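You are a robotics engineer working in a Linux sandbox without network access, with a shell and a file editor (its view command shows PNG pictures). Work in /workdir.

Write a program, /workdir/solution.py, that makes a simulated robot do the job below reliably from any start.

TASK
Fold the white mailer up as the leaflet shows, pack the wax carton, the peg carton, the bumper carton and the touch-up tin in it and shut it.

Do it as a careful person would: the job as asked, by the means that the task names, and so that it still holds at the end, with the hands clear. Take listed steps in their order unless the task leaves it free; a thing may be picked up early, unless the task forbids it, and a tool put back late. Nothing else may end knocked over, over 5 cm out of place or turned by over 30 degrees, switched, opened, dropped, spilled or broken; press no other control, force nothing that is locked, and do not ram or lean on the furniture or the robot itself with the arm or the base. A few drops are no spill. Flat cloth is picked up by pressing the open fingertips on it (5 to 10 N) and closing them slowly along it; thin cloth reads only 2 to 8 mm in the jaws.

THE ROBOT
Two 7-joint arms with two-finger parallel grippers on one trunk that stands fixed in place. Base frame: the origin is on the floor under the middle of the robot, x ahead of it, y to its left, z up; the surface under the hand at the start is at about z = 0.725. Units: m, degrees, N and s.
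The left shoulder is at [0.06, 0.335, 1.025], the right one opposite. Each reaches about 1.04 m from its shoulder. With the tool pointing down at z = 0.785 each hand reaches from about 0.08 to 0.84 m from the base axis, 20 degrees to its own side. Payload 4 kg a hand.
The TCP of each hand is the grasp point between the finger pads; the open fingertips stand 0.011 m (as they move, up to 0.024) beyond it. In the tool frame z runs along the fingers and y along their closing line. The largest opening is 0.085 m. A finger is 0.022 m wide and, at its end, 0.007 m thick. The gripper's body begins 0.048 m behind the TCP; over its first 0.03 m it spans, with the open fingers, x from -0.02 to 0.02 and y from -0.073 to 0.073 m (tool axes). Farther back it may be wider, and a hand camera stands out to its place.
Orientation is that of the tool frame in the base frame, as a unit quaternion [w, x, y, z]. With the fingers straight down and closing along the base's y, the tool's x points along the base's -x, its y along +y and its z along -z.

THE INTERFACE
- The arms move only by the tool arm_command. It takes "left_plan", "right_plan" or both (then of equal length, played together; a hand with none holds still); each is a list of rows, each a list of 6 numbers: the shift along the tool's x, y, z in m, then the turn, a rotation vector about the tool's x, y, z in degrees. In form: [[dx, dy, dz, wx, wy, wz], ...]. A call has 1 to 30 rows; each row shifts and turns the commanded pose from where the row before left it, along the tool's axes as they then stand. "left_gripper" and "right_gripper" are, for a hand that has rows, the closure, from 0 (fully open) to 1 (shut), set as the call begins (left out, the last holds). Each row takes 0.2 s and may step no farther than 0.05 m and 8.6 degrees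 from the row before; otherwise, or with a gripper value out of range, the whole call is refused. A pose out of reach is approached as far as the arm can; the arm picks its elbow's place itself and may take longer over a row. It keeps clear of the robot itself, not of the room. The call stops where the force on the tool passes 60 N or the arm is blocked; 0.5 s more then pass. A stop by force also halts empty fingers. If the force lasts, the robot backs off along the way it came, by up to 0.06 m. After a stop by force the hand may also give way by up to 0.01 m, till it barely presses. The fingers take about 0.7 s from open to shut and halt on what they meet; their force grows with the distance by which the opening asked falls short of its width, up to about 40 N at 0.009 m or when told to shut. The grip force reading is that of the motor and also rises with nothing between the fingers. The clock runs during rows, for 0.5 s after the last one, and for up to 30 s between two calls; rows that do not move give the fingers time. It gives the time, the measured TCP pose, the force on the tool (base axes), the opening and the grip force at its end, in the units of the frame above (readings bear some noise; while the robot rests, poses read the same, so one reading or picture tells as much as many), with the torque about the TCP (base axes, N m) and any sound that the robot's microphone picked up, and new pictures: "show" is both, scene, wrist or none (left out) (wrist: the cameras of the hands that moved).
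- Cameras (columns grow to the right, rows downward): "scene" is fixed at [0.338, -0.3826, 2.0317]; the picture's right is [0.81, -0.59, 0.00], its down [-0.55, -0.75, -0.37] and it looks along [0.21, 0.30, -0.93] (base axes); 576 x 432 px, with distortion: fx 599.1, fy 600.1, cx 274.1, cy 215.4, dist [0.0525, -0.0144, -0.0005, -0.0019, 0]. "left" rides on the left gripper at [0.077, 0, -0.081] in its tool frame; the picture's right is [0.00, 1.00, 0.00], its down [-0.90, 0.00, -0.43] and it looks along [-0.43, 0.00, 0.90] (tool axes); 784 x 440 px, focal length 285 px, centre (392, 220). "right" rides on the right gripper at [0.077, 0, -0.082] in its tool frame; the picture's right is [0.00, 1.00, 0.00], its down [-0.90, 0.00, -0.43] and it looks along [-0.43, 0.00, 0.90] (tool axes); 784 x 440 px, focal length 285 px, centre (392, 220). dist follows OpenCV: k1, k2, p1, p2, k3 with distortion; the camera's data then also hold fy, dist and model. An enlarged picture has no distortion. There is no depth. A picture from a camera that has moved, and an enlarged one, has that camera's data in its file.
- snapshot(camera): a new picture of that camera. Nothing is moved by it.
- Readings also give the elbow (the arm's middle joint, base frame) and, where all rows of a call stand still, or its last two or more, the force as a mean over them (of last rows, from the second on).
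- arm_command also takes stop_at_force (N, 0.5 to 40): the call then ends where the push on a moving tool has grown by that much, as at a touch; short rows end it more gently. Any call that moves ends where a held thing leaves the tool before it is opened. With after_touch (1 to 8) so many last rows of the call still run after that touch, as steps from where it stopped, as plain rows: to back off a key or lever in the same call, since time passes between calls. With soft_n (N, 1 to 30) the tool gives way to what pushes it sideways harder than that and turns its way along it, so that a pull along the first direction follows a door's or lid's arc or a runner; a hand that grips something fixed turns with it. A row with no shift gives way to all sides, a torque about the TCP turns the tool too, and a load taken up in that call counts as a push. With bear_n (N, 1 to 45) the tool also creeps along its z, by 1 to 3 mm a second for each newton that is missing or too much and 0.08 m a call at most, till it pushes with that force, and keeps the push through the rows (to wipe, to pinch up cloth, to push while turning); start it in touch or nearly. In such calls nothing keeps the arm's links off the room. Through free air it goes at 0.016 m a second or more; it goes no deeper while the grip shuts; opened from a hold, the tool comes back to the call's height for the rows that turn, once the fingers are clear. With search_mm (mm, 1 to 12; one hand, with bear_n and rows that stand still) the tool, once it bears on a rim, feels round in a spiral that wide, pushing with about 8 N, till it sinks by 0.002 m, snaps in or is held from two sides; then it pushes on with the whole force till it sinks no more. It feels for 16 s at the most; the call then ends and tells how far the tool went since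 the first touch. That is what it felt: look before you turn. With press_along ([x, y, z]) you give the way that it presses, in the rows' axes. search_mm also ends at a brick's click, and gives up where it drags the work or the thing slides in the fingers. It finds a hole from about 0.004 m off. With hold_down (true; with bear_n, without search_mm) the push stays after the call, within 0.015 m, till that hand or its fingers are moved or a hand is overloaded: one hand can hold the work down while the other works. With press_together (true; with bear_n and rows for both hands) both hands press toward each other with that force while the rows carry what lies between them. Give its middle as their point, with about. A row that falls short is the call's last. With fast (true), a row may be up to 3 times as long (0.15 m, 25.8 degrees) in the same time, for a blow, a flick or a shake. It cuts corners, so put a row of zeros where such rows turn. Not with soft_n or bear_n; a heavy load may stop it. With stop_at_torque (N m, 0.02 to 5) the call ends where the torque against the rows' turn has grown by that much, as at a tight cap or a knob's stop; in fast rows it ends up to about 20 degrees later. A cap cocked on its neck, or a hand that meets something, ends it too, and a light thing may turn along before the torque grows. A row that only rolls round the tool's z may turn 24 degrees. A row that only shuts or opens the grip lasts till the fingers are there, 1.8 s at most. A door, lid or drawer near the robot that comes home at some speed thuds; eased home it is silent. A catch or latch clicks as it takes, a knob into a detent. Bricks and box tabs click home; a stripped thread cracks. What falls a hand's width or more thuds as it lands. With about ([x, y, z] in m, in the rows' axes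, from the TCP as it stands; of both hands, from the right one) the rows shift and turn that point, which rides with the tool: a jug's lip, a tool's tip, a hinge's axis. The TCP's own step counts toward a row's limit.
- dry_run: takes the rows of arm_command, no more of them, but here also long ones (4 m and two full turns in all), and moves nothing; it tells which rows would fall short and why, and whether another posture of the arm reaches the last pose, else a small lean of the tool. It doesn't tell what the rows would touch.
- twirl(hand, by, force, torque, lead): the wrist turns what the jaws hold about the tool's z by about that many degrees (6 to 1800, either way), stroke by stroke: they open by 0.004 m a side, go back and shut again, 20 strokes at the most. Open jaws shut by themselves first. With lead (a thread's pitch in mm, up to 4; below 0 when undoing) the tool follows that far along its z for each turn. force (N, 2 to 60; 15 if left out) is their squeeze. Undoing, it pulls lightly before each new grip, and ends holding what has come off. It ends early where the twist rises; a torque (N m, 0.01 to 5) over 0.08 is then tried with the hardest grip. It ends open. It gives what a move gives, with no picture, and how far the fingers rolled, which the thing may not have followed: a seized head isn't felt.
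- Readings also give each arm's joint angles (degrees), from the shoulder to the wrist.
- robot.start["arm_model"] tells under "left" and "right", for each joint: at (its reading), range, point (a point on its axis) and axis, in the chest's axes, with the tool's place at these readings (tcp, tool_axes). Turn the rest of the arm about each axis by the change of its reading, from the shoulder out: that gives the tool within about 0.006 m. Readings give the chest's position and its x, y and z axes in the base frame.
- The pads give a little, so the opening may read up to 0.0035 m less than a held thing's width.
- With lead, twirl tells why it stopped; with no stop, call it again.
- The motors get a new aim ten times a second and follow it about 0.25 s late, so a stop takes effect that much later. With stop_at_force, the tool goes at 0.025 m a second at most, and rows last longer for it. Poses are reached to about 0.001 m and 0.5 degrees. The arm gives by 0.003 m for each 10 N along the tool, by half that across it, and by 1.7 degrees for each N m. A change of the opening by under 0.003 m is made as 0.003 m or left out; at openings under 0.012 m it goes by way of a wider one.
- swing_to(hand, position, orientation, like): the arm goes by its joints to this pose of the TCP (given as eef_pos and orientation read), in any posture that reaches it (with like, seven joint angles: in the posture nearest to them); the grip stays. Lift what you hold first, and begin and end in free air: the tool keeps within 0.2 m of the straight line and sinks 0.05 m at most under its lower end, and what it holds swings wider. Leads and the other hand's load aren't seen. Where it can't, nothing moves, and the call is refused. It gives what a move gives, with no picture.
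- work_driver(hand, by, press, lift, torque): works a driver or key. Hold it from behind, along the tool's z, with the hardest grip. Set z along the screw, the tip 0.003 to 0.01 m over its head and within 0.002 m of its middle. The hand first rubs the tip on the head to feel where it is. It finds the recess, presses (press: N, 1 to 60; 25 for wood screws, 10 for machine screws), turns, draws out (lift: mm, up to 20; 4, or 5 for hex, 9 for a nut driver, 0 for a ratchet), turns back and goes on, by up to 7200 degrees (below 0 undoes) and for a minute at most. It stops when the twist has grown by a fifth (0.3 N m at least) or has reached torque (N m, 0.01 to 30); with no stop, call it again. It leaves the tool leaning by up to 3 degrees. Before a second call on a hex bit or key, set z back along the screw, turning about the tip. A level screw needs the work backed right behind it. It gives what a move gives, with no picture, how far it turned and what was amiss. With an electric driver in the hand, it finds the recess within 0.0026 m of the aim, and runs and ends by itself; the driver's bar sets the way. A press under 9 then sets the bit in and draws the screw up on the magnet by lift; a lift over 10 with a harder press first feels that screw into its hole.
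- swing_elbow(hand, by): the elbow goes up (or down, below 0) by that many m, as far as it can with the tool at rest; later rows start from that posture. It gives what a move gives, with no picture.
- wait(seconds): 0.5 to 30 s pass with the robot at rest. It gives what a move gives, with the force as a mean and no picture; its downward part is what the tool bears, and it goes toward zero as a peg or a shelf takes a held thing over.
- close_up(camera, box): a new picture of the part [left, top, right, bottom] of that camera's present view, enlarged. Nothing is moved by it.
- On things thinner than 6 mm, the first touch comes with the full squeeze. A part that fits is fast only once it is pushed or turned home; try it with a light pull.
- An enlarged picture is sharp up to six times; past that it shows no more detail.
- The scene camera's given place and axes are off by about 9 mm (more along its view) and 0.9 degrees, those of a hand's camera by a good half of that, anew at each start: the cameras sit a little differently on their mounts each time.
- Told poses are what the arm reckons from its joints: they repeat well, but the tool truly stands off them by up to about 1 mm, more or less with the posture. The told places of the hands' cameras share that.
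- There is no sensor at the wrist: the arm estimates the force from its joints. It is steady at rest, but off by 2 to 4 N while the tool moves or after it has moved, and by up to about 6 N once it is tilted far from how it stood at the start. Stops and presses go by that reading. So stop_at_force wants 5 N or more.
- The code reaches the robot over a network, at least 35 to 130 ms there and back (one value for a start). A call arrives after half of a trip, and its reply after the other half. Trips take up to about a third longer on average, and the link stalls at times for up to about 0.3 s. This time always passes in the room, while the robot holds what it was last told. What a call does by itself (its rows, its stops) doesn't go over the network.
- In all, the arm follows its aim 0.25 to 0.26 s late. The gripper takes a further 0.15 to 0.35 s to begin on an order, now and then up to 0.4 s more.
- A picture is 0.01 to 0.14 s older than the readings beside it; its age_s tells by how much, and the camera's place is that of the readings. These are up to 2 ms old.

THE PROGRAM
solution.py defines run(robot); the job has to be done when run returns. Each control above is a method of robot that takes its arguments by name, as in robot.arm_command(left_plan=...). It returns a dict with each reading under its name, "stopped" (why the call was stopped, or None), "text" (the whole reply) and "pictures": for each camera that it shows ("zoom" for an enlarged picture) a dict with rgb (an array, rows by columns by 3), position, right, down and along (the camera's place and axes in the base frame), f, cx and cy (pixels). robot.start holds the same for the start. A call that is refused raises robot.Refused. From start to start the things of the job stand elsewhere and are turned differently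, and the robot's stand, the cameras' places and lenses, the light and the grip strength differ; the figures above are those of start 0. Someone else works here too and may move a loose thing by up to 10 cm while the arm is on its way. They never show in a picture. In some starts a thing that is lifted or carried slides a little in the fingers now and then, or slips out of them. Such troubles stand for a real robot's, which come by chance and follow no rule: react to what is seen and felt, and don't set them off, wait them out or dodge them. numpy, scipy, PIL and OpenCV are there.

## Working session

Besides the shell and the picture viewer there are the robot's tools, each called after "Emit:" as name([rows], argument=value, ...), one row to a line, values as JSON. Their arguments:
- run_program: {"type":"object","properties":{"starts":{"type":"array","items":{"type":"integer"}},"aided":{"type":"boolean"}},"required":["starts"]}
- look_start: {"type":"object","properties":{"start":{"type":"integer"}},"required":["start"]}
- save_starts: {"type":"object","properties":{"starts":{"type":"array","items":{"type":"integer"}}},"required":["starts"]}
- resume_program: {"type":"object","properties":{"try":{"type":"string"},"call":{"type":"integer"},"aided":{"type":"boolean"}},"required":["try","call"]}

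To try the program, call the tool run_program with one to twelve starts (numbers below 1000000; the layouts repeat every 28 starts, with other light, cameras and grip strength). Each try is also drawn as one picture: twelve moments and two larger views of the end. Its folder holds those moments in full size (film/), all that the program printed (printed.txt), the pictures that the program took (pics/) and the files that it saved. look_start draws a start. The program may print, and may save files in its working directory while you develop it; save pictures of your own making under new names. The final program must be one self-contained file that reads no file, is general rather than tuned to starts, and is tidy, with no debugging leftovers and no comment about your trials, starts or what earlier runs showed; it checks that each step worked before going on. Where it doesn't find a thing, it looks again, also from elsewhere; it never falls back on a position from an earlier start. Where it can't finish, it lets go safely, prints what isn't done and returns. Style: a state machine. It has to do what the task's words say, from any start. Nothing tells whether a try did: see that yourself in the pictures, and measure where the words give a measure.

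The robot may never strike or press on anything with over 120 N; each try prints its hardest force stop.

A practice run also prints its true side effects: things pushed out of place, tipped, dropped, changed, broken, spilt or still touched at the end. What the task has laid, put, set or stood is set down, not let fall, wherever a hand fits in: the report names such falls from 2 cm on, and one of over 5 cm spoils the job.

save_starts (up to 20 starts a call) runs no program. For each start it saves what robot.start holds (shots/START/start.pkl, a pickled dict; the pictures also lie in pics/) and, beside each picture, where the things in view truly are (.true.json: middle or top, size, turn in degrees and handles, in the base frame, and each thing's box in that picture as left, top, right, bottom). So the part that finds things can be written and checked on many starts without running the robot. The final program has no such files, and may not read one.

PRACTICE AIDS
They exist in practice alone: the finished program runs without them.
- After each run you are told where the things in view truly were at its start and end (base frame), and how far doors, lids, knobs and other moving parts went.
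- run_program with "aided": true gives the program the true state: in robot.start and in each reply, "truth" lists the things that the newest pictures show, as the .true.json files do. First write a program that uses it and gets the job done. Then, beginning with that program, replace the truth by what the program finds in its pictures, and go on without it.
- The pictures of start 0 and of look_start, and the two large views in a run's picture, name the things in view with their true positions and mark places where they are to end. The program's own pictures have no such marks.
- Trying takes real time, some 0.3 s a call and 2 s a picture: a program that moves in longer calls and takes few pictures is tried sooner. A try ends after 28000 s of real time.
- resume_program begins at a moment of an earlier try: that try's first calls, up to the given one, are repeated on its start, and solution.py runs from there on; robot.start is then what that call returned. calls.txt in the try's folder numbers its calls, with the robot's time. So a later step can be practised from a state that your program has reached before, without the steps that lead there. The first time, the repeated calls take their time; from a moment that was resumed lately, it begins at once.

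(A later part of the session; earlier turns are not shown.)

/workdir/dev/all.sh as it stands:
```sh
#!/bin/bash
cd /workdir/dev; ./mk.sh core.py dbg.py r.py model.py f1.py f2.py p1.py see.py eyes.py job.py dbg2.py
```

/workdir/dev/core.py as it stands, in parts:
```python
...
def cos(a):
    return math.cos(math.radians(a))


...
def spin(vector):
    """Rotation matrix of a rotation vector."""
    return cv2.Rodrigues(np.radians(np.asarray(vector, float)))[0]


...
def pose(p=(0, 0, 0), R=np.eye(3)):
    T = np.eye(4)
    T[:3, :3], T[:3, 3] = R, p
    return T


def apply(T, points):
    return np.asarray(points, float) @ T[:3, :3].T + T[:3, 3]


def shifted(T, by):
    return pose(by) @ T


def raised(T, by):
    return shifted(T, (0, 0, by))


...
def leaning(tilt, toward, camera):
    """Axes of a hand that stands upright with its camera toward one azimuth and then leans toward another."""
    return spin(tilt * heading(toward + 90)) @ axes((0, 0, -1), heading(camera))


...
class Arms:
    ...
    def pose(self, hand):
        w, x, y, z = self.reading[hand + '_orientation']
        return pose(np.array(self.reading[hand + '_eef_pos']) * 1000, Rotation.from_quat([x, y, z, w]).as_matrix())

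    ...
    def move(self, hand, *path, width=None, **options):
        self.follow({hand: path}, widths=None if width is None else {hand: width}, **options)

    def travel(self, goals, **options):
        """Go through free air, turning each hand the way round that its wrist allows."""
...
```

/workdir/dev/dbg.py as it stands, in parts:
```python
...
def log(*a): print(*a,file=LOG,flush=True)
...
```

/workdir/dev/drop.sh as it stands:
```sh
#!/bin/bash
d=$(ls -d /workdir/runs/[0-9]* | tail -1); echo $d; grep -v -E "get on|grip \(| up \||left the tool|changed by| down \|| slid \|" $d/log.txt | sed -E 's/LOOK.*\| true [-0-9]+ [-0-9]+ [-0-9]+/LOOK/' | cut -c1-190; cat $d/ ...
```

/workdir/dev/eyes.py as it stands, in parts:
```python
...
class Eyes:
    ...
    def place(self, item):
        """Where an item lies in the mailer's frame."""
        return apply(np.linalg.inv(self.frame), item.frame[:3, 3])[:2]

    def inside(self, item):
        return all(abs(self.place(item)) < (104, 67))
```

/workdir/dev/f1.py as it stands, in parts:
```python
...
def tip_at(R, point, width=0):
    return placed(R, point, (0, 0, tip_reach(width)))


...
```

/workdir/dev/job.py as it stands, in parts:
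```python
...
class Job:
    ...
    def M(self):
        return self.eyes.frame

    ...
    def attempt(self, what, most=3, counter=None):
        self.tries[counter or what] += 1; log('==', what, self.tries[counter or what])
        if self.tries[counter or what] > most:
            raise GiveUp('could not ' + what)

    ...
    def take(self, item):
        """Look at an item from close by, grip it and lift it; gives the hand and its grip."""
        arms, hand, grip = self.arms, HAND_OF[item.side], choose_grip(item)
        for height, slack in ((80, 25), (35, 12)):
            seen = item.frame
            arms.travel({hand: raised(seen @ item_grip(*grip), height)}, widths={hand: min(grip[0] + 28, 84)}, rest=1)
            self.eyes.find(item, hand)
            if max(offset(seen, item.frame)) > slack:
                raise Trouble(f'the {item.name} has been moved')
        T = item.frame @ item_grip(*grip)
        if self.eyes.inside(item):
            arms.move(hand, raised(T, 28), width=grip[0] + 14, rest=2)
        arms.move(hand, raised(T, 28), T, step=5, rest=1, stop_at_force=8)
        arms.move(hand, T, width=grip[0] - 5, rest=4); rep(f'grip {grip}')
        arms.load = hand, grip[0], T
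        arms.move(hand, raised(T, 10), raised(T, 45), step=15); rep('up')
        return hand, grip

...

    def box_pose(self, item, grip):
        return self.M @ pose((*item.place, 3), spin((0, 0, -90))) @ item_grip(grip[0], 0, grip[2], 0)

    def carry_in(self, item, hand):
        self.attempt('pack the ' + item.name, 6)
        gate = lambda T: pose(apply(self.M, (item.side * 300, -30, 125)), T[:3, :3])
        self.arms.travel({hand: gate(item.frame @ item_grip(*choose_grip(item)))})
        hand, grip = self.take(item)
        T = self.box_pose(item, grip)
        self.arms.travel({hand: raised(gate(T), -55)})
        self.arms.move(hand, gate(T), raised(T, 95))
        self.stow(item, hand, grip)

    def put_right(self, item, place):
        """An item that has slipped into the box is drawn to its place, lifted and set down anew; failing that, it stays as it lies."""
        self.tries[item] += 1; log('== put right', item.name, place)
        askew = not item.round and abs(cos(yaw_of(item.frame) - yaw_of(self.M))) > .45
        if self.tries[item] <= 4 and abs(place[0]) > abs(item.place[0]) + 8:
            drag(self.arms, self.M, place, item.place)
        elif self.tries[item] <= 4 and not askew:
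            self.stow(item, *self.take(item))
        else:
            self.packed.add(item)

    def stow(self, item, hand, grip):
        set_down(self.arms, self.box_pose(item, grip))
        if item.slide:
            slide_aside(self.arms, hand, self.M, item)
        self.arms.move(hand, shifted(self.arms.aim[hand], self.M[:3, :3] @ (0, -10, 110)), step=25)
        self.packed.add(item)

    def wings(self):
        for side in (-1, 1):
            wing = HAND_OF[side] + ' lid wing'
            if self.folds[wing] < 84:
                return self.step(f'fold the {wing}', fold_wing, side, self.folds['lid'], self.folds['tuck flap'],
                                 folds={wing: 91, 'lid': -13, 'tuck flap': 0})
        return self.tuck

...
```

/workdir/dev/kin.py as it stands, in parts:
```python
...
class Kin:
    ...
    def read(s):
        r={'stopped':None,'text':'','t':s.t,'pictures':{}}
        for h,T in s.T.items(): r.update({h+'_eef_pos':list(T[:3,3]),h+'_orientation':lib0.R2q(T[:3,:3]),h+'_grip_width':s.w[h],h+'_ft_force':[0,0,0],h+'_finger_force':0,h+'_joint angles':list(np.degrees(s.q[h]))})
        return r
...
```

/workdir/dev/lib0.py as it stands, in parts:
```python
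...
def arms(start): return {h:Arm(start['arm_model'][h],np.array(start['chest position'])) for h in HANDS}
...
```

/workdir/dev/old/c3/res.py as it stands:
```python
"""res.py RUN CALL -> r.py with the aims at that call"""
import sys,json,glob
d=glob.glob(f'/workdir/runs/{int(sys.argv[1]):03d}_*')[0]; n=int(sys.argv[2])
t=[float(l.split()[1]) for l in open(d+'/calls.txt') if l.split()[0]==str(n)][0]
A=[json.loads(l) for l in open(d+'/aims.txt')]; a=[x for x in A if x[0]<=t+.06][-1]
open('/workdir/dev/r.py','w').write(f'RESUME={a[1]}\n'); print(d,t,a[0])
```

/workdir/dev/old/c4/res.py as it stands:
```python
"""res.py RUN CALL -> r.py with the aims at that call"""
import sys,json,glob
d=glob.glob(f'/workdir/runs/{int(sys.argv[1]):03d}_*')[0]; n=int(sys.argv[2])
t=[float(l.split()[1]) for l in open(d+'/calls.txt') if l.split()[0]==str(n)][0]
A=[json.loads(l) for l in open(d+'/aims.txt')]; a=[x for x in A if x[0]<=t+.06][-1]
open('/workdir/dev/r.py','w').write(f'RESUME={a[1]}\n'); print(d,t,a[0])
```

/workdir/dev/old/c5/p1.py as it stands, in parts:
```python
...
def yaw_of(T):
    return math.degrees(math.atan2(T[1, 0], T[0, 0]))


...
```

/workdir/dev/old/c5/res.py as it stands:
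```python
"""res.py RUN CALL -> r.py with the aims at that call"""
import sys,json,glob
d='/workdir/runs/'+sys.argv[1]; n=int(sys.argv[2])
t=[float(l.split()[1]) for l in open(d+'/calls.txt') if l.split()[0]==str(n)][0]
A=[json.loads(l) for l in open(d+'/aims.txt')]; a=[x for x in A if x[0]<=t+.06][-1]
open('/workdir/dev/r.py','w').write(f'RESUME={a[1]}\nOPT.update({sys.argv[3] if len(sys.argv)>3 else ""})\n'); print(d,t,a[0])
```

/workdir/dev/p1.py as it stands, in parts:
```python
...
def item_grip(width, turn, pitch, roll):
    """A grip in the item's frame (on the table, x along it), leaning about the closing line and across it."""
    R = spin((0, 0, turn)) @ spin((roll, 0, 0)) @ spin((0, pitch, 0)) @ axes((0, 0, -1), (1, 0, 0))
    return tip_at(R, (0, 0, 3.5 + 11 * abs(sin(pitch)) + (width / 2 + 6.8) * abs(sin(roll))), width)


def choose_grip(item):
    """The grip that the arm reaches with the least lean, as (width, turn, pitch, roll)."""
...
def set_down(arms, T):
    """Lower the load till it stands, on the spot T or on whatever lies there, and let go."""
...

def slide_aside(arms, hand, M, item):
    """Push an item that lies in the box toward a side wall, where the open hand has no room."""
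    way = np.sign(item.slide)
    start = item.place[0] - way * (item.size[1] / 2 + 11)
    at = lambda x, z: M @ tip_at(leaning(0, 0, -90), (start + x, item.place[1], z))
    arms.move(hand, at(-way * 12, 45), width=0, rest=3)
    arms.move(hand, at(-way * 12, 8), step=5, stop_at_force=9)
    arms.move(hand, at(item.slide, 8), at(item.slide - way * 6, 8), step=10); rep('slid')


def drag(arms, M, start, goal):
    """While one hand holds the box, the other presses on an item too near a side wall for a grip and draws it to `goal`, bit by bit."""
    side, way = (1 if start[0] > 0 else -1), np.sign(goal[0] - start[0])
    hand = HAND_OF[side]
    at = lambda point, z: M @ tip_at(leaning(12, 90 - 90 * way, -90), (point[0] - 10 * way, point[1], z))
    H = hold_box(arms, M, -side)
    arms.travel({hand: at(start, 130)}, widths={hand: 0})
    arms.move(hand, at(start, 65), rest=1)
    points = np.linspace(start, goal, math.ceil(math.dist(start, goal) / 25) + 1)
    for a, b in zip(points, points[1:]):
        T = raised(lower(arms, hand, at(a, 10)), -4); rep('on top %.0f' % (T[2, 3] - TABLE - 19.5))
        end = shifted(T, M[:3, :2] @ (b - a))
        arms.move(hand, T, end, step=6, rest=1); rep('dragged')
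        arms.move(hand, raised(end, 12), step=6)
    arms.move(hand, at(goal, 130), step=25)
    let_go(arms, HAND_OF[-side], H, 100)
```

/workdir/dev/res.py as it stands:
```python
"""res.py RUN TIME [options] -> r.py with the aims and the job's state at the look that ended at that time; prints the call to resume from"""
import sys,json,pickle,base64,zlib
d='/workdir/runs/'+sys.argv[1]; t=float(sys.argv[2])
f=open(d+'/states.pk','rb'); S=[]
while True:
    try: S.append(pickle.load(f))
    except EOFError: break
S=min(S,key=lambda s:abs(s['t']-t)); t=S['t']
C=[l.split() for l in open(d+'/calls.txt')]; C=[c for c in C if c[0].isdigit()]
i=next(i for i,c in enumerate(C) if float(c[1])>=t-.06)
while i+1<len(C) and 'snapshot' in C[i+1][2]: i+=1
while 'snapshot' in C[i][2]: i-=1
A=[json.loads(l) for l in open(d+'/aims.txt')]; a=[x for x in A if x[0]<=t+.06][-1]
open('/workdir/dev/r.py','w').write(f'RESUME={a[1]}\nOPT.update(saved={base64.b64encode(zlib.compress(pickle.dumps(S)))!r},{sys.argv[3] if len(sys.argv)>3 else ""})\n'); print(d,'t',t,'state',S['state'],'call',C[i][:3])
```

```bash
cd /workdir/dev; mkdir -p old/c7; cp *.py old/c7/; python3 - <<'E'
import re
s=open('job.py').read()
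a=s.index("    def box_pose(self, item, grip):"); b=s.index("    def wings(self):")
s=s[:a]+'''    def carry_in(self, item, hand):
        self.attempt('pack the ' + item.name, 6)
        gate = lambda T: pose(apply(self.M, (item.side * 300, -30, 125)), T[:3, :3])
        self.arms.travel({hand: gate(item.frame @ item_grip(*choose_grip(item)))})
        hand, (width, _, pitch, _) = self.take(item)
        T = self.M @ pose((*item.place, 3), spin((0, 0, -90))) @ item_grip(width, 0, pitch, 0)
        self.arms.travel({hand: raised(gate(T), -55)})
        self.arms.move(hand, gate(T), raised(T, 95))
        set_down(self.arms, T)
        if item.slide:
            slide_aside(self.arms, hand, self.M, item)
        leave_box(self.arms, hand, self.M)
        self.packed.add(item)

    def put_right(self, item, place):
        """An item that has slipped into the box is drawn to where it was to be set down; failing that, it stays as it lies."""
        self.tries[item] += 1; log('== put right', item.name, place)
        miss = math.dist(place, item.place)
        if miss > 14 and self.tries[item] <= 2:
            drag(self.arms, self.M, place, item.place)
            return
        self.packed.add(item)
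        if item.slide and miss < 20:
            self.arms.travel({'right': self.M @ pusher((0, item.place[1], 130))}, widths={'right': 0})
            slide_aside(self.arms, 'right', self.M, item)
            leave_box(self.arms, 'right', self.M)

'''+s[b:]
s=s.replace('''        if self.eyes.inside(item):
            arms.move(hand, raised(T, 28), width=grip[0] + 14, rest=2)
''','')
open('job.py','w').write(s)
s=open('p1.py').read()
s=s.replace('''def slide_aside(arms''','''def pusher(point):
    return tip_at(leaning(0, 0, -90), point)


def leave_box(arms, hand, M):
    arms.move(hand, shifted(arms.aim[hand], M[:3, :3] @ (0, -10, 110)), step=25)


def slide_aside(arms''')
s=s.replace("M @ tip_at(leaning(0, 0, -90), (start + x, item.place[1], z))","M @ pusher((start + x, item.place[1], z))")
s=s.replace("presses on an item too near a side wall for a grip and draws it","presses on an item that leaves no room for a grip and draws it")
open('p1.py','w').write(s)
E
python3 res.py 052_start103 545 "start='pack', drops=dict(wax=72,peg=70,bum=65,tou=60), first=lambda job:setattr(job,'wings',None)"; ./all.sh
```

```text
/workdir/runs/052_start103 t 547.6 state roll_sides call ['280', '547.6', 's']
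built
```

Emit:
resume_program(try="052_start103", call=280, aided=true)

```text
start 103: the program ran to its end; ended at 923 s after 222 calls; force stops 0; side effects: kit wax was dropped, not set down; wax carton was let fall 9 cm into its place; picture: runs/058_start103/film.png
truly, at the start (base frame, m): white mailer middle [0.571, -0.002, 0.726], turned -98.0 degrees; wax carton middle [0.772, 0.29, 0.733], turned -150.0 degrees; white mailer inside top [0.575, -0.003, 0.728], turned -98.0 degrees; peg carton middle [0.577, 0.382, 0.735], turned -46.0 degrees; bumper carton middle [0.733, -0.36, 0.734], turned 154.0 degrees; touch-up tin middle [0.618, -0.316, 0.737], turned 24.0 degrees; white mailer left front ear middle [0.491, 0.145, 0.726], turned to -0.0 degrees (shut 90.0, open 0.0); white mailer left wall top middle [0.595, 0.176, 0.726], turned to 0.0 degrees (shut 90.0, open 0.0); white mailer left inner wall middle [0.6, 0.212, 0.726], turned to 0.0 degrees (shut 90.0, open 0.0); white mailer left outer wall middle [0.59, 0.139, 0.726], turned to 0.0 degrees (shut 90.0, open 0.0); white mailer right inner wall middle [0.542, -0.217, 0.726], turned to 0.0 degrees (shut 90.0, open 0.0); white mailer right wall top middle [0.547, -0.181, 0.726], turned to 0.0 degrees (shut 90.0, open 0.0); white mailer right outer wall middle [0.552, -0.144, 0.726], turned to 0.0 degrees (shut 90.0, open 0.0); white mailer right front ear middle [0.454, -0.123, 0.726], turned to -0.0 degrees (shut 90.0, open 0.0); white mailer front wall middle [0.471, 0.011, 0.726], turned to 0.0 degrees (shut 90.0, open 0.0); white mailer left back ear middle [0.687, 0.118, 0.726], turned to 0.0 degrees (shut 90.0, open 0.0)
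truly, at the end (base frame, m): white mailer middle [0.507, -0.003, 0.726], turned -92.0 degrees; wax carton middle [0.513, 0.063, 0.736], turned 179.0 degrees; white mailer inside top [0.511, -0.003, 0.728], turned -92.0 degrees; peg carton middle [0.509, -0.07, 0.738], turned -180.0 degrees; bumper carton middle [0.531, -0.002, 0.737], turned 177.0 degrees; touch-up tin middle [0.475, -0.003, 0.74], turned 26.0 degrees; white mailer tuck flap middle [0.629, -0.007, 0.945], turned to 0.0 degrees (shut 90.0, open 0.0); white mailer right lid wing middle [0.59, -0.128, 0.857], turned to 5.9 degrees (shut 90.0, open 0.0); white mailer left lid wing middle [0.601, 0.116, 0.856], turned to 0.1 degrees (shut 90.0, open 0.0); white mailer right wall top middle [0.503, -0.108, 0.794], turned to 92.8 degrees (shut 90.0, open 0.0); white mailer left wall top middle [0.511, 0.102, 0.795], turned to 89.7 degrees (shut 90.0, open 0.0); white mailer lid middle [0.596, -0.006, 0.855], turned to -20.5 degrees (shut 90.0, open 0.0); white mailer right outer wall middle [0.503, -0.111, 0.761], turned to 89.6 degrees (shut 90.0, open 0.0); white mailer right inner wall middle [0.503, -0.104, 0.761], turned to 86.6 degrees (shut 90.0, open 0.0); white mailer left outer wall middle [0.511, 0.106, 0.761], turned to 89.6 degrees (shut 90.0, open 0.0); white mailer left inner wall middle [0.511, 0.098, 0.761], turned to 89.7 degrees (shut 90.0, open 0.0)
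truly, parts that move: white mailer left front ear turns from 90 (shut) to 0 (open) degrees: -0 at the start, -0 to 89.6 on the way, 89.6 at the end; white mailer left wall top turns from 90 (shut) to 0 (open) degrees: 0 at the start, 0 to 90.1 on the way, 89.7 at the end; white mailer left inner wall turns from 90 (shut) to 0 (open) degrees: 0 at the start, 0 to 89.7 on the way, 89.7 at the end; white mailer left outer wall turns from 90 (shut) to 0 (open) degrees: 0 at the start, 0 to 89.8 on the way, 89.6 at the end; white mailer right inner wall turns from 90 (shut) to 0 (open) degrees: 0 at the start, 0 to 86.6 on the way, 86.6 at the end; white mailer right wall top turns from 90 (shut) to 0 (open) degrees: 0 at the start, 0 to 93 on the way, 92.8 at the end; white mailer right outer wall turns from 90 (shut) to 0 (open) degrees: 0 at the start, 0 to 90.4 on the way, 89.6 at the end; white mailer right front ear turns from 90 (shut) to 0 (open) degrees: -0 at the start, -0 to 89.6 on the way, 89.6 at the end
```

```bash
cd /workdir/dev; ./drop.sh | grep -v -E "held|on top|dragged"
```

```text
/workdir/runs/058_start103
== pack the wax carton 1
552 FIND wax(771,290,30) peg(578,383,134) bum(734,-360,-26) tou(600,-341,0)
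DROPPED at 72
!! TROUBLE the load is not in the fingers
580 LOOK wax@(-72,1,90)
== put right wax carton [-71.7   0.6]
620 LOOK wax@(-36,5,96)
== put right wax carton [-35.9   5.4]
640 LOOK LFE=90 wax@(-66,5,92)
== pack the peg carton 1
DROPPED at 70
!! TROUBLE the load is not in the fingers
678 LOOK peg@(-16,-2,-94)
== put right peg carton [-15.6  -2.2]
719 LOOK peg@(18,4,-89)
== put right peg carton [18.1  4.1]
739 LOOK peg@(64,6,-94)
== pack the bumper carton 1
DROPPED at 65
!! TROUBLE the load is not in the fingers
775 LOOK bum@(73,25,92) TRUE bum[61, 17, 32]271/0
== put right bumper carton [72.9 25.2]
827 LOOK bum@(-2,24,90)
== put right bumper carton [-2.3 23.9]
836 LOOK
== pack the touch-up tin 1
DROPPED at 60
!! TROUBLE the load is not in the fingers
869 LOOK peg@(58,16,-163) TRUE peg[62, 3, 13]269/0 tou@(54,-24,92) TRUE tou[55, -30, 35]120/0
== put right touch-up tin [ 53.7 -24.3]
914 LOOK peg@(66,5,-88) tou@(2,-31,92)
== put right touch-up tin [  1.6 -31.2]
922 LOOK wax@(-59,5,82) TRUE wax[-67, 3, 11]271/0
END 4 troubles, state None
```

```bash
cd /workdir/runs; cut -c1-170 056_start104/log.txt | head -30; ls 056_start104; cat 056_start104/*.txt | grep -i -E "side effect" | cut -c1-200 | head
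```

```text
END 0 troubles, state None
aims.txt
calls.txt
data.pk
film
film.png
log.txt
printed.txt
solution.py
states.pk
trace.txt
```

```bash
cd /workdir/runs; grep -n -A7 -B4 "TROUBLE" 052_start104/log.txt | cut -c1-170 | head -30; sed -n 366,372p 052_start104/calls.txt | cut -c1-150
```

```text
138-== pack the bumper carton 1
139-  680 grip (50, 0, 8, 0) | r:w49.3/16 
140-  681 up | r:w49.3/16 
141-STOP stopped in row 16 (right hand): the held thing left the tool; the commanded pose
142:!! TROUBLE the bumper carton is not in the fingers
143-== get on (the bumper carton is not in the fingers) 1
144-700 LOOK 506.9 -5.9 -90.6 q0.80/1 | true 507 -5 -91 bum(476,-307,-1)
145-== pack the bumper carton 2
146-  711 grip (50, 180, 8, 0) | r:w49.3/16 
147-  713 up | r:w49.3/16 
148-  720 down | r:w49.3/16 
149-732 LOOK 506.9 -5.7 -90.6 q0.81/1 | true 507 -5 -91 bum@(-1,29,90)
366 696.6 s arm_command
367 696.6 s snapshot
368 696.7 s snapshot
369 700.1 s arm_command
370 700.1 s snapshot
371 700.2 s snapshot
372 704.1 s arm_command
```

```bash
cd /workdir/dev; grep -E "^== |LOOK" ../runs/052_start103/log.txt | tail -8 | cut -c1-170; cat >> dbg2.py <<'E'

_shut,_lp=shut_lid,lid_pose
def shut_lid(arms,M,lid):
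    global lid_pose
    if OPT.pop('spoil',None): lid_pose=lambda l,t,n,f:_lp(l,min(t,62),n,f)
    try: _shut(arms,M,lid)
    finally: lid_pose=_lp
E
```

```text
== fold the left lid wing 1
764 LOOK 513.5 -4.6 -91.9 q0.84/2 L=-13 TF=3 LLW=91 | true 513 -4 -92 wax@(-58,6,98) TRUE wax[0.519, 0.061, 0.736]179.0 peg@(62,5,-92) bum@(-3,29,93) tou@(-1,-31,92)
== fold the right lid wing 1
828 LOOK 519.2 -4.1 -92.1 q0.81/2 FW=91 RLW=91 | true 519 -4 -92 wax@(-61,6,94)
== fold the tuck flap 1
882 LOOK 520.8 -3.8 -92.1 q0.78/1 TF=59 | true 521 -3 -92 peg@(63,4,-91) bum@(-3,29,90)
== shut the lid 1
939 LOOK 520.5 -4.0 -92.0 q0.87/1 L=90 TF=90 | true 520 -3 -92
```

```bash
cd /workdir/dev; python3 res.py 052_start103 882 "start='lid', spoil=1"; ./all.sh
```

```text
/workdir/runs/052_start103 t 881.6 state tuck call ['444', '881.6', 's']
built
```

Emit:
resume_program(try="052_start103", call=444, aided=true)

```text
start 103: the program ran to its end; ended at 955 s after 37 calls; force stops 1, the hardest at 64 N; side effects: touch-up tin was let fall 3 cm into its place; picture: runs/059_start103/film.png
truly, at the start (base frame, m): white mailer middle [0.571, -0.002, 0.726], turned -98.0 degrees; wax carton middle [0.772, 0.29, 0.733], turned -150.0 degrees; white mailer inside top [0.575, -0.003, 0.728], turned -98.0 degrees; peg carton middle [0.577, 0.382, 0.735], turned -46.0 degrees; bumper carton middle [0.733, -0.36, 0.734], turned 154.0 degrees; touch-up tin middle [0.618, -0.316, 0.737], turned 24.0 degrees; white mailer left front ear middle [0.491, 0.145, 0.726], turned to -0.0 degrees (shut 90.0, open 0.0); white mailer left wall top middle [0.595, 0.176, 0.726], turned to 0.0 degrees (shut 90.0, open 0.0); white mailer left inner wall middle [0.6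, 0.212, 0.726], turned to 0.0 degrees (shut 90.0, open 0.0); white mailer left outer wall middle [0.59, 0.139, 0.726], turned to 0.0 degrees (shut 90.0, open 0.0); white mailer right inner wall middle [0.542, -0.217, 0.726], turned to 0.0 degrees (shut 90.0, open 0.0); white mailer right wall top middle [0.547, -0.181, 0.726], turned to 0.0 degrees (shut 90.0, open 0.0); white mailer right outer wall middle [0.552, -0.144, 0.726], turned to 0.0 degrees (shut 90.0, open 0.0); white mailer right front ear middle [0.454, -0.123, 0.726], turned to -0.0 degrees (shut 90.0, open 0.0); white mailer front wall middle [0.471, 0.011, 0.726], turned to 0.0 degrees (shut 90.0, open 0.0); white mailer left back ear middle [0.687, 0.118, 0.726], turned to 0.0 degrees (shut 90.0, open 0.0)
truly, at the end (base frame, m): white mailer middle [0.506, 0.015, 0.726], turned -74.0 degrees; wax carton middle [0.496, 0.083, 0.736], turned -164.0 degrees; white mailer inside top [0.51, 0.016, 0.728], turned -74.0 degrees; peg carton middle [0.527, -0.047, 0.738], turned -166.0 degrees; bumper carton middle [0.534, 0.026, 0.737], turned -165.0 degrees; touch-up tin middle [0.603, -0.344, 0.737], turned 24.0 degrees; white mailer tuck flap middle [0.632, 0.05, 0.942], turned to 0.9 degrees (shut 90.0, open 0.0); white mailer left lid wing middle [0.548, 0.127, 0.865], turned to 89.8 degrees (shut 90.0, open 0.0); white mailer lid middle [0.596, 0.04, 0.854], turned to -22.0 degrees (shut 90.0, open 0.0); white mailer left wall top middle [0.478, 0.116, 0.795], turned to 88.9 degrees (shut 90.0, open 0.0); white mailer right lid wing middle [0.627, -0.078, 0.857], turned to 7.5 degrees (shut 90.0, open 0.0); white mailer right wall top middle [0.535, -0.086, 0.794], turned to 92.6 degrees (shut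 90.0, open 0.0); white mailer left outer wall middle [0.477, 0.12, 0.761], turned to 89.6 degrees (shut 90.0, open 0.0); white mailer left inner wall middle [0.479, 0.113, 0.761], turned to 90.5 degrees (shut 90.0, open 0.0); white mailer right outer wall middle [0.536, -0.089, 0.761], turned to 89.6 degrees (shut 90.0, open 0.0); white mailer right inner wall middle [0.534, -0.083, 0.761], turned to 86.8 degrees (shut 90.0, open 0.0)
truly, parts that move: white mailer left front ear turns from 90 (shut) to 0 (open) degrees: -0 at the start, -0 to 89.6 on the way, 89.6 at the end; white mailer left wall top turns from 90 (shut) to 0 (open) degrees: 0 at the start, 0 to 90.3 on the way, 88.9 at the end; white mailer left inner wall turns from 90 (shut) to 0 (open) degrees: 0 at the start, 0 to 90.5 on the way, 90.5 at the end; white mailer left outer wall turns from 90 (shut) to 0 (open) degrees: 0 at the start, 0 to 90 on the way, 89.6 at the end; white mailer right inner wall turns from 90 (shut) to 0 (open) degrees: 0 at the start, 0 to 87.3 on the way, 86.8 at the end; white mailer right wall top turns from 90 (shut) to 0 (open) degrees: 0 at the start, 0 to 93.9 on the way, 92.6 at the end; white mailer right outer wall turns from 90 (shut) to 0 (open) degrees: 0 at the start, 0 to 90.4 on the way, 89.6 at the end; white mailer right front ear turns from 90 (shut) to 0 (open) degrees: -0 at the start, -0 to 90 on the way, 89.6 at the end
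Not done: the mailer cannot be made out
```

```bash
cd /workdir/runs; cut -c1-200 059_start103/log.txt | head -20; wc -l 059_start103/calls.txt; sed -n '1,3p;350,385p' 059_start103/calls.txt | cut -c1-140 | grep -v snapshot; echo; sed -n '350,385p' 052_start103/calls.txt | cut -c1-140| grep -v snapshot
```

```text
== shut the lid 1
STOP stopped in row 4 (right hand): the force on the tool passed its limit at 64 N (t
!! TROUBLE stopped in row 4 (right hand): the force on the tool passed its limit at 64 N (the readings are from after the stop); the commanded pose is now the measured one
== get on (stopped in row 4 (right hand): the force on the tool passed its limit at 64 N (the readings are from after the stop); the commanded pose is now the measured one) 1
MISS right [3.1 0.3]
   swing left [12.0, 27.5, 45.5, 105.3, 118.4, -88.7, -28.8]
   swing right [-45.0, 97.5, -140.9, 106.4, 69.5, 94.3, 26.3]
   swing left [-45.8, 27.9, -36.9, 103.1, -36.6, 61.8, 128.1]
   swing right [-46.3, 25.6, -35.8, 105.9, -38.7, 60.7, 128.8]
955 LOOK 520.8 -3.8 -92.1 q0.20/2 FW=90 BW=90 L=-11 TF=59 LFE=90 LBE=90 LLW=91 LOW=90 LIW=180 RFE=85 RBE=90 RLW=92 ROW=90 RIW=180 | true 506 15 -74 TF=1 RLW=8 L=-22 wax@(-62,5,93) TRUE wax[-86, -28, 1
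END 1 troubles, state check_shut
481 059_start103/calls.txt
1 1.4 s swing_to
2 3.7 s swing_to
3 5.3 s arm_command
352 677.9 s arm_command
353 679.7 s arm_command
355 681.0 s arm_command
357 683.6 s arm_command
358 686.0 s arm_command
359 687.5 s arm_command
360 689.1 s arm_command
361 692.4 s arm_command
362 694.0 s arm_command
363 696.4 s arm_command
364 698.1 s arm_command
365 699.3 s arm_command
366 701.0 s arm_command
367 705.8 s arm_command
370 709.4 s arm_command
373 712.9 s arm_command
374 714.5 s arm_command
375 716.5 s arm_command
376 717.5 s arm_command
377 724.1 s arm_command
378 725.8 s arm_command
379 727.4 s arm_command
380 730.6 s arm_command
381 732.2 s arm_command
382 733.1 s arm_command
383 733.9 s arm_command
384 735.9 s arm_command
385 737.6 s arm_command

352 677.9 s arm_command
353 679.7 s arm_command
355 681.0 s arm_command
357 683.6 s arm_command
358 686.0 s arm_command
359 687.4 s arm_command
360 688.9 s arm_command
361 692.3 s arm_command
362 693.9 s arm_command
363 696.9 s arm_command
364 698.5 s arm_command
365 699.7 s arm_command
366 701.3 s arm_command
367 705.3 s arm_command
370 708.9 s arm_command
373 712.4 s arm_command
374 714.0 s arm_command
375 716.0 s arm_command
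376 717.0 s arm_command
377 723.6 s arm_command
378 725.1 s arm_command
379 726.9 s arm_command
380 729.3 s arm_command
381 730.9 s arm_command
382 731.9 s arm_command
383 732.6 s arm_command
384 734.6 s arm_command
385 736.4 s arm_command
```

View /workdir/runs/059_start103/film.png

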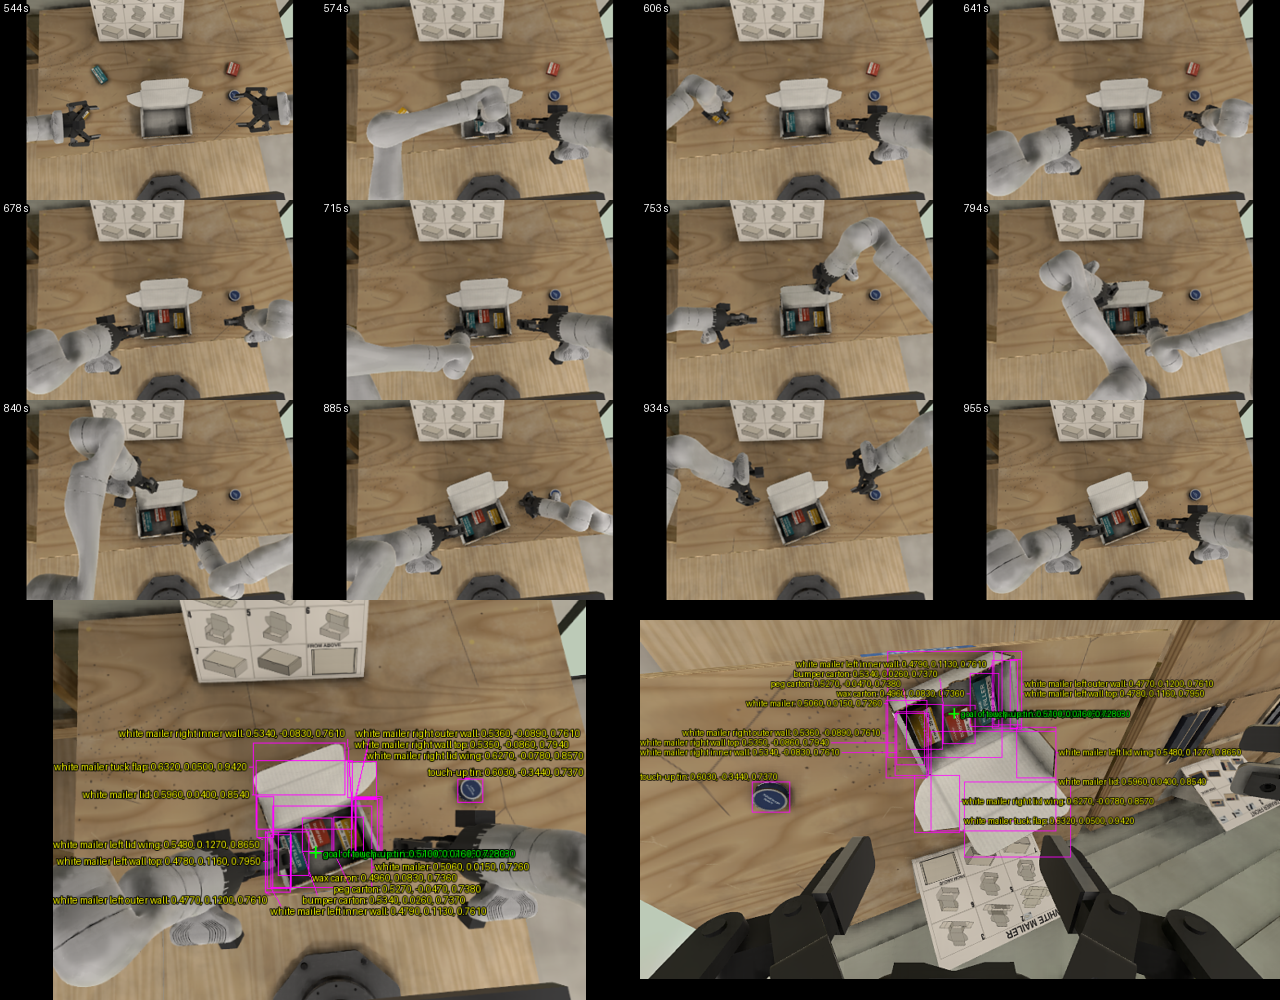

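```bash
cd /workdir/dev; cp old/c7/job.py old/c7/p1.py .; python3 - <<'E'
s=open('job.py').read()
a=s.index("        askew = not item.round"); b=s.index("        else:\n            self.packed.add(item)")
s=s[:a]+'''        near = math.dist(place, item.place) < 14
        askew = not item.round and abs(cos(yaw_of(item.frame) - yaw_of(self.M))) > .45
        if not near and self.tries[item] <= 2:
            drag(self.arms, self.M, place, item.place)
        elif near and not askew and self.tries[item] <= 3:
            self.stow(item, *self.take(item))
'''+s[b:]
open('job.py','w').write(s)
s=open('p1.py').read()
s=s.replace("presses on an item too near a side wall for a grip and draws it","presses on an item that leaves no room for a grip and draws it")
open('p1.py','w').write(s)
E
python3 res.py 052_start103 545 "start='pack', drops=dict(wax=60,peg=70,bum=50,tou=30), spoil=1"; ./all.sh
```

```text
/workdir/runs/052_start103 t 547.6 state roll_sides call ['280', '547.6', 's']
built
```

Emit:
resume_program(try="052_start103", call=280, aided=true)

```text
start 103: the program ran to its end; ended at 975 s after 264 calls; force stops 0; side effects: kit wax was dropped, not set down; kit paint was dropped, not set down; wax carton was let fall 9 cm into its place; touch-up tin was let fall 8 cm into its place; picture: runs/060_start103/film.png
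truly, at the start (base frame, m): white mailer middle [0.571, -0.002, 0.726], turned -98.0 degrees; wax carton middle [0.772, 0.29, 0.733], turned -150.0 degrees; white mailer inside top [0.575, -0.003, 0.728], turned -98.0 degrees; peg carton middle [0.577, 0.382, 0.735], turned -46.0 degrees; bumper carton middle [0.733, -0.36, 0.734], turned 154.0 degrees; touch-up tin middle [0.618, -0.316, 0.737], turned 24.0 degrees; white mailer left front ear middle [0.491, 0.145, 0.726], turned to -0.0 degrees (shut 90.0, open 0.0); white mailer left wall top middle [0.595, 0.176, 0.726], turned to 0.0 degrees (shut 90.0, open 0.0); white mailer left inner wall middle [0.6, 0.212, 0.726], turned to 0.0 degrees (shut 90.0, open 0.0); white mailer left outer wall middle [0.59, 0.139, 0.726], turned to 0.0 degrees (shut 90.0, open 0.0); white mailer right inner wall middle [0.542, -0.217, 0.726], turned to 0.0 degrees (shut 90.0, open 0.0); white mailer right wall top middle [0.547, -0.181, 0.726], turned to 0.0 degrees (shut 90.0, open 0.0); white mailer right outer wall middle [0.552, -0.144, 0.726], turned to 0.0 degrees (shut 90.0, open 0.0); white mailer right front ear middle [0.454, -0.123, 0.726], turned to -0.0 degrees (shut 90.0, open 0.0); white mailer front wall middle [0.471, 0.011, 0.726], turned to 0.0 degrees (shut 90.0, open 0.0); white mailer left back ear middle [0.687, 0.118, 0.726], turned to 0.0 degrees (shut 90.0, open 0.0)
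truly, at the end (base frame, m): white mailer middle [0.507, -0.002, 0.726], turned -92.0 degrees; wax carton middle [0.511, 0.066, 0.736], turned 180.0 degrees; white mailer inside top [0.511, -0.002, 0.728], turned -92.0 degrees; peg carton middle [0.504, -0.068, 0.738], turned 175.0 degrees; bumper carton middle [0.532, 0.002, 0.737], turned 177.0 degrees; touch-up tin middle [0.478, 0.029, 0.75], turned -32.0 degrees; white mailer tuck flap middle [0.631, -0.006, 0.944], turned to 0.0 degrees (shut 90.0, open 0.0); white mailer right lid wing middle [0.59, -0.127, 0.857], turned to 5.9 degrees (shut 90.0, open 0.0); white mailer left lid wing middle [0.602, 0.117, 0.856], turned to 0.1 degrees (shut 90.0, open 0.0); white mailer lid middle [0.597, -0.005, 0.855], turned to -21.5 degrees (shut 90.0, open 0.0); white mailer left wall top middle [0.511, 0.103, 0.795], turned to 89.9 degrees (shut 90.0, open 0.0); white mailer right wall top middle [0.503, -0.107, 0.794], turned to 92.8 degrees (shut 90.0, open 0.0); white mailer left outer wall middle [0.511, 0.107, 0.761], turned to 89.6 degrees (shut 90.0, open 0.0); white mailer left inner wall middle [0.511, 0.1, 0.761], turned to 89.5 degrees (shut 90.0, open 0.0); white mailer right outer wall middle [0.503, -0.11, 0.761], turned to 89.6 degrees (shut 90.0, open 0.0); white mailer right inner wall middle [0.503, -0.103, 0.761], turned to 86.6 degrees (shut 90.0, open 0.0)
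truly, parts that move: white mailer left front ear turns from 90 (shut) to 0 (open) degrees: -0 at the start, -0 to 89.6 on the way, 89.6 at the end; white mailer left wall top turns from 90 (shut) to 0 (open) degrees: 0 at the start, 0 to 90.1 on the way, 89.9 at the end; white mailer left inner wall turns from 90 (shut) to 0 (open) degrees: 0 at the start, 0 to 89.5 on the way, 89.5 at the end; white mailer left outer wall turns from 90 (shut) to 0 (open) degrees: 0 at the start, 0 to 89.6 on the way, 89.6 at the end; white mailer right inner wall turns from 90 (shut) to 0 (open) degrees: 0 at the start, 0 to 86.6 on the way, 86.6 at the end; white mailer right wall top turns from 90 (shut) to 0 (open) degrees: 0 at the start, 0 to 93 on the way, 92.8 at the end; white mailer right outer wall turns from 90 (shut) to 0 (open) degrees: 0 at the start, 0 to 90.3 on the way, 89.6 at the end; white mailer right front ear turns from 90 (shut) to 0 (open) degrees: -0 at the start, -0 to 89.6 on the way, 89.6 at the end
Not done: the touch-up tin is nowhere to be seen
```

```bash
cd /workdir/dev; ./drop.sh | grep -v -E "^  [0-9]"
```

```text
/workdir/runs/060_start103
== pack the wax carton 1
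552 FIND wax(771,290,30) peg(578,383,134) bum(734,-360,-26) tou(600,-341,0)
DROPPED at 60
!! TROUBLE the load is not in the fingers
580 LOOK wax@(-60,2,90)
== put right wax carton [-60.3   2. ]
620 LOOK wax@(-35,5,90)
== put right wax carton [-35.2   4.7]
652 LOOK LFE=90 wax@(-65,3,93)
== pack the peg carton 1
DROPPED at 70
!! TROUBLE the load is not in the fingers
692 LOOK LFE=90 peg@(-21,2,-84) TRUE peg[-23, 0, 21]271/23
== put right peg carton [-21.4   1.5]
734 LOOK LFE=90 peg@(23,3,-90)
== put right peg carton [22.5  3.1]
767 LOOK peg@(64,1,-93)
== pack the bumper carton 1
DROPPED at 50
!! TROUBLE the load is not in the fingers
801 LOOK peg@(68,-19,-144) TRUE peg[63, -1, 13]268/0 bum@(54,29,92) TRUE bum[46, 21, 32]269/0
== put right bumper carton [54.1 28.7]
848 LOOK wax@(-61,3,81) peg@(63,2,-93) bum@(-4,25,90)
== put right bumper carton [-3.8 24.9]
873 LOOK LFE=90
== put right bumper carton [-4.3 25.3]
897 LOOK
== put right bumper carton [-4.2 25.3]
905 LOOK LFE=90
== pack the touch-up tin 1
DROPPED at 30
!! TROUBLE the load is not in the fingers
938 LOOK LFE=90 wax@(-66,6,80) TRUE tou[-30, -30, 25]60/154
== pack the touch-up tin 2
974 FIND TRUE tou[-30, -30, 25]60/154
END 6 troubles, state pack
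Not done: the touch-up tin is nowhere to be seen
```

```bash
cd /workdir/dev; cp old/c7/job.py old/c7/p1.py .; python3 - <<'E'
s=open('job.py').read()
a=s.index("    def box_pose(self, item, grip):"); b=s.index("    def wings(self):")
s=s[:a]+'''    def carry_in(self, item, hand):
        self.attempt('pack the ' + item.name, 6)
        gate = lambda T: pose(apply(self.M, (item.side * 300, -30, 125)), T[:3, :3])
        self.arms.travel({hand: gate(item.frame @ item_grip(*choose_grip(item)))})
        hand, (width, _, pitch, _) = self.take(item)
        T = self.M @ pose((*item.place, 3), spin((0, 0, -90))) @ item_grip(width, 0, pitch, 0)
        self.arms.travel({hand: raised(gate(T), -55)})
        self.arms.move(hand, gate(T), raised(T, 95))
        set_down(self.arms, T)
        if item.slide:
            slide_aside(self.arms, hand, self.M, item)
        leave_box(self.arms, hand, self.M)
        self.packed.add(item)

    def put_right(self, item, place):
        """An item that has slipped into the box is drawn to where it was to be set down; failing that, it stays as it lies."""
        self.tries[item] += 1; log('== put right', item.name, place)
        miss = math.dist(place, item.place)
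        if miss > 14 and self.tries[item] <= 2:
            drag(self.arms, self.M, place, item.place)
            return
        self.packed.add(item)
        if item.slide and miss < 20:
            self.arms.travel({'right': self.M @ pusher((0, item.place[1], 130))}, widths={'right': 0})
            slide_aside(self.arms, 'right', self.M, item)
            leave_box(self.arms, 'right', self.M)

'''+s[b:]
s=s.replace('''        if self.eyes.inside(item):
            arms.move(hand, raised(T, 28), width=grip[0] + 14, rest=2)
''','')
open('job.py','w').write(s)
s=open('p1.py').read()
s=s.replace('''def slide_aside(arms''','''def pusher(point):
    return tip_at(leaning(0, 0, -90), point)


def leave_box(arms, hand, M):
    arms.move(hand, shifted(arms.aim[hand], M[:3, :3] @ (0, -10, 110)), step=25)


def slide_aside(arms''')
s=s.replace("M @ tip_at(leaning(0, 0, -90), (start + x, item.place[1], z))","M @ pusher((start + x, item.place[1], z))")
s=s.replace("presses on an item too near a side wall for a grip and draws it","presses on an item that leaves no room for a grip and draws it")
open('p1.py','w').write(s)
E
python3 res.py 052_start103 545 "start='pack', spoil=1"; ./all.sh
```

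```text
/workdir/runs/052_start103 t 547.6 state roll_sides call ['280', '547.6', 's']
built
```

Emit:
resume_program(try="052_start103", call=280, aided=true)

```text
start 103: the program ran to its end; ended at 1327 s after 361 calls; force stops 0; side effects: none; picture: runs/061_start103/film.png
truly, at the start (base frame, m): white mailer middle [0.571, -0.002, 0.726], turned -98.0 degrees; wax carton middle [0.772, 0.29, 0.733], turned -150.0 degrees; white mailer inside top [0.575, -0.003, 0.728], turned -98.0 degrees; peg carton middle [0.577, 0.382, 0.735], turned -46.0 degrees; bumper carton middle [0.733, -0.36, 0.734], turned 154.0 degrees; touch-up tin middle [0.618, -0.316, 0.737], turned 24.0 degrees; white mailer left front ear middle [0.491, 0.145, 0.726], turned to -0.0 degrees (shut 90.0, open 0.0); white mailer left wall top middle [0.595, 0.176, 0.726], turned to 0.0 degrees (shut 90.0, open 0.0); white mailer left inner wall middle [0.6, 0.212, 0.726], turned to 0.0 degrees (shut 90.0, open 0.0); white mailer left outer wall middle [0.59, 0.139, 0.726], turned to 0.0 degrees (shut 90.0, open 0.0); white mailer right inner wall middle [0.542, -0.217, 0.726], turned to 0.0 degrees (shut 90.0, open 0.0); white mailer right wall top middle [0.547, -0.181, 0.726], turned to 0.0 degrees (shut 90.0, open 0.0); white mailer right outer wall middle [0.552, -0.144, 0.726], turned to 0.0 degrees (shut 90.0, open 0.0); white mailer right front ear middle [0.454, -0.123, 0.726], turned to -0.0 degrees (shut 90.0, open 0.0); white mailer front wall middle [0.471, 0.011, 0.726], turned to 0.0 degrees (shut 90.0, open 0.0); white mailer left back ear middle [0.687, 0.118, 0.726], turned to 0.0 degrees (shut 90.0, open 0.0)
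truly, at the end (base frame, m): white mailer middle [0.695, -0.151, 0.726], turned -169.0 degrees; peg carton middle [0.626, -0.16, 0.738], turned 95.0 degrees; bumper carton middle [0.702, -0.181, 0.737], turned 98.0 degrees; touch-up tin middle [0.695, -0.11, 0.74], turned -51.0 degrees; white mailer right lid wing middle [0.599, -0.166, 0.81], turned to 90.2 degrees (shut 90.0, open 0.0); white mailer right wall top middle [0.592, -0.171, 0.794], turned to 90.8 degrees (shut 90.0, open 0.0); white mailer tuck flap middle [0.682, -0.083, 0.854], turned to 59.1 degrees (shut 90.0, open 0.0); white mailer right outer wall middle [0.588, -0.172, 0.761], turned to 89.6 degrees (shut 90.0, open 0.0); white mailer lid middle [0.697, -0.162, 0.831], turned to 55.2 degrees (shut 90.0, open 0.0); white mailer front wall middle [0.682, -0.086, 0.76], turned to 90.8 degrees (shut 90.0, open 0.0)
truly, parts that move: white mailer left front ear turns from 90 (shut) to 0 (open) degrees: -0 at the start, -0 to 89.6 on the way, 89.6 at the end; white mailer left wall top turns from 90 (shut) to 0 (open) degrees: 0 at the start, 0 to 90.1 on the way, 88.2 at the end; white mailer left inner wall turns from 90 (shut) to 0 (open) degrees: 0 at the start, 0 to 91.2 on the way, 91.2 at the end; white mailer left outer wall turns from 90 (shut) to 0 (open) degrees: 0 at the start, 0 to 90 on the way, 89.6 at the end; white mailer right inner wall turns from 90 (shut) to 0 (open) degrees: 0 at the start, 0 to 88.6 on the way, 88.6 at the end; white mailer right wall top turns from 90 (shut) to 0 (open) degrees: 0 at the start, 0 to 93.1 on the way, 90.8 at the end; white mailer right outer wall turns from 90 (shut) to 0 (open) degrees: 0 at the start, 0 to 90 on the way, 89.6 at the end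; white mailer right front ear turns from 90 (shut) to 0 (open) degrees: -0 at the start, -0 to 89.6 on the way, 89.6 at the end
Not done: could not bring the mailer back to the work place
```

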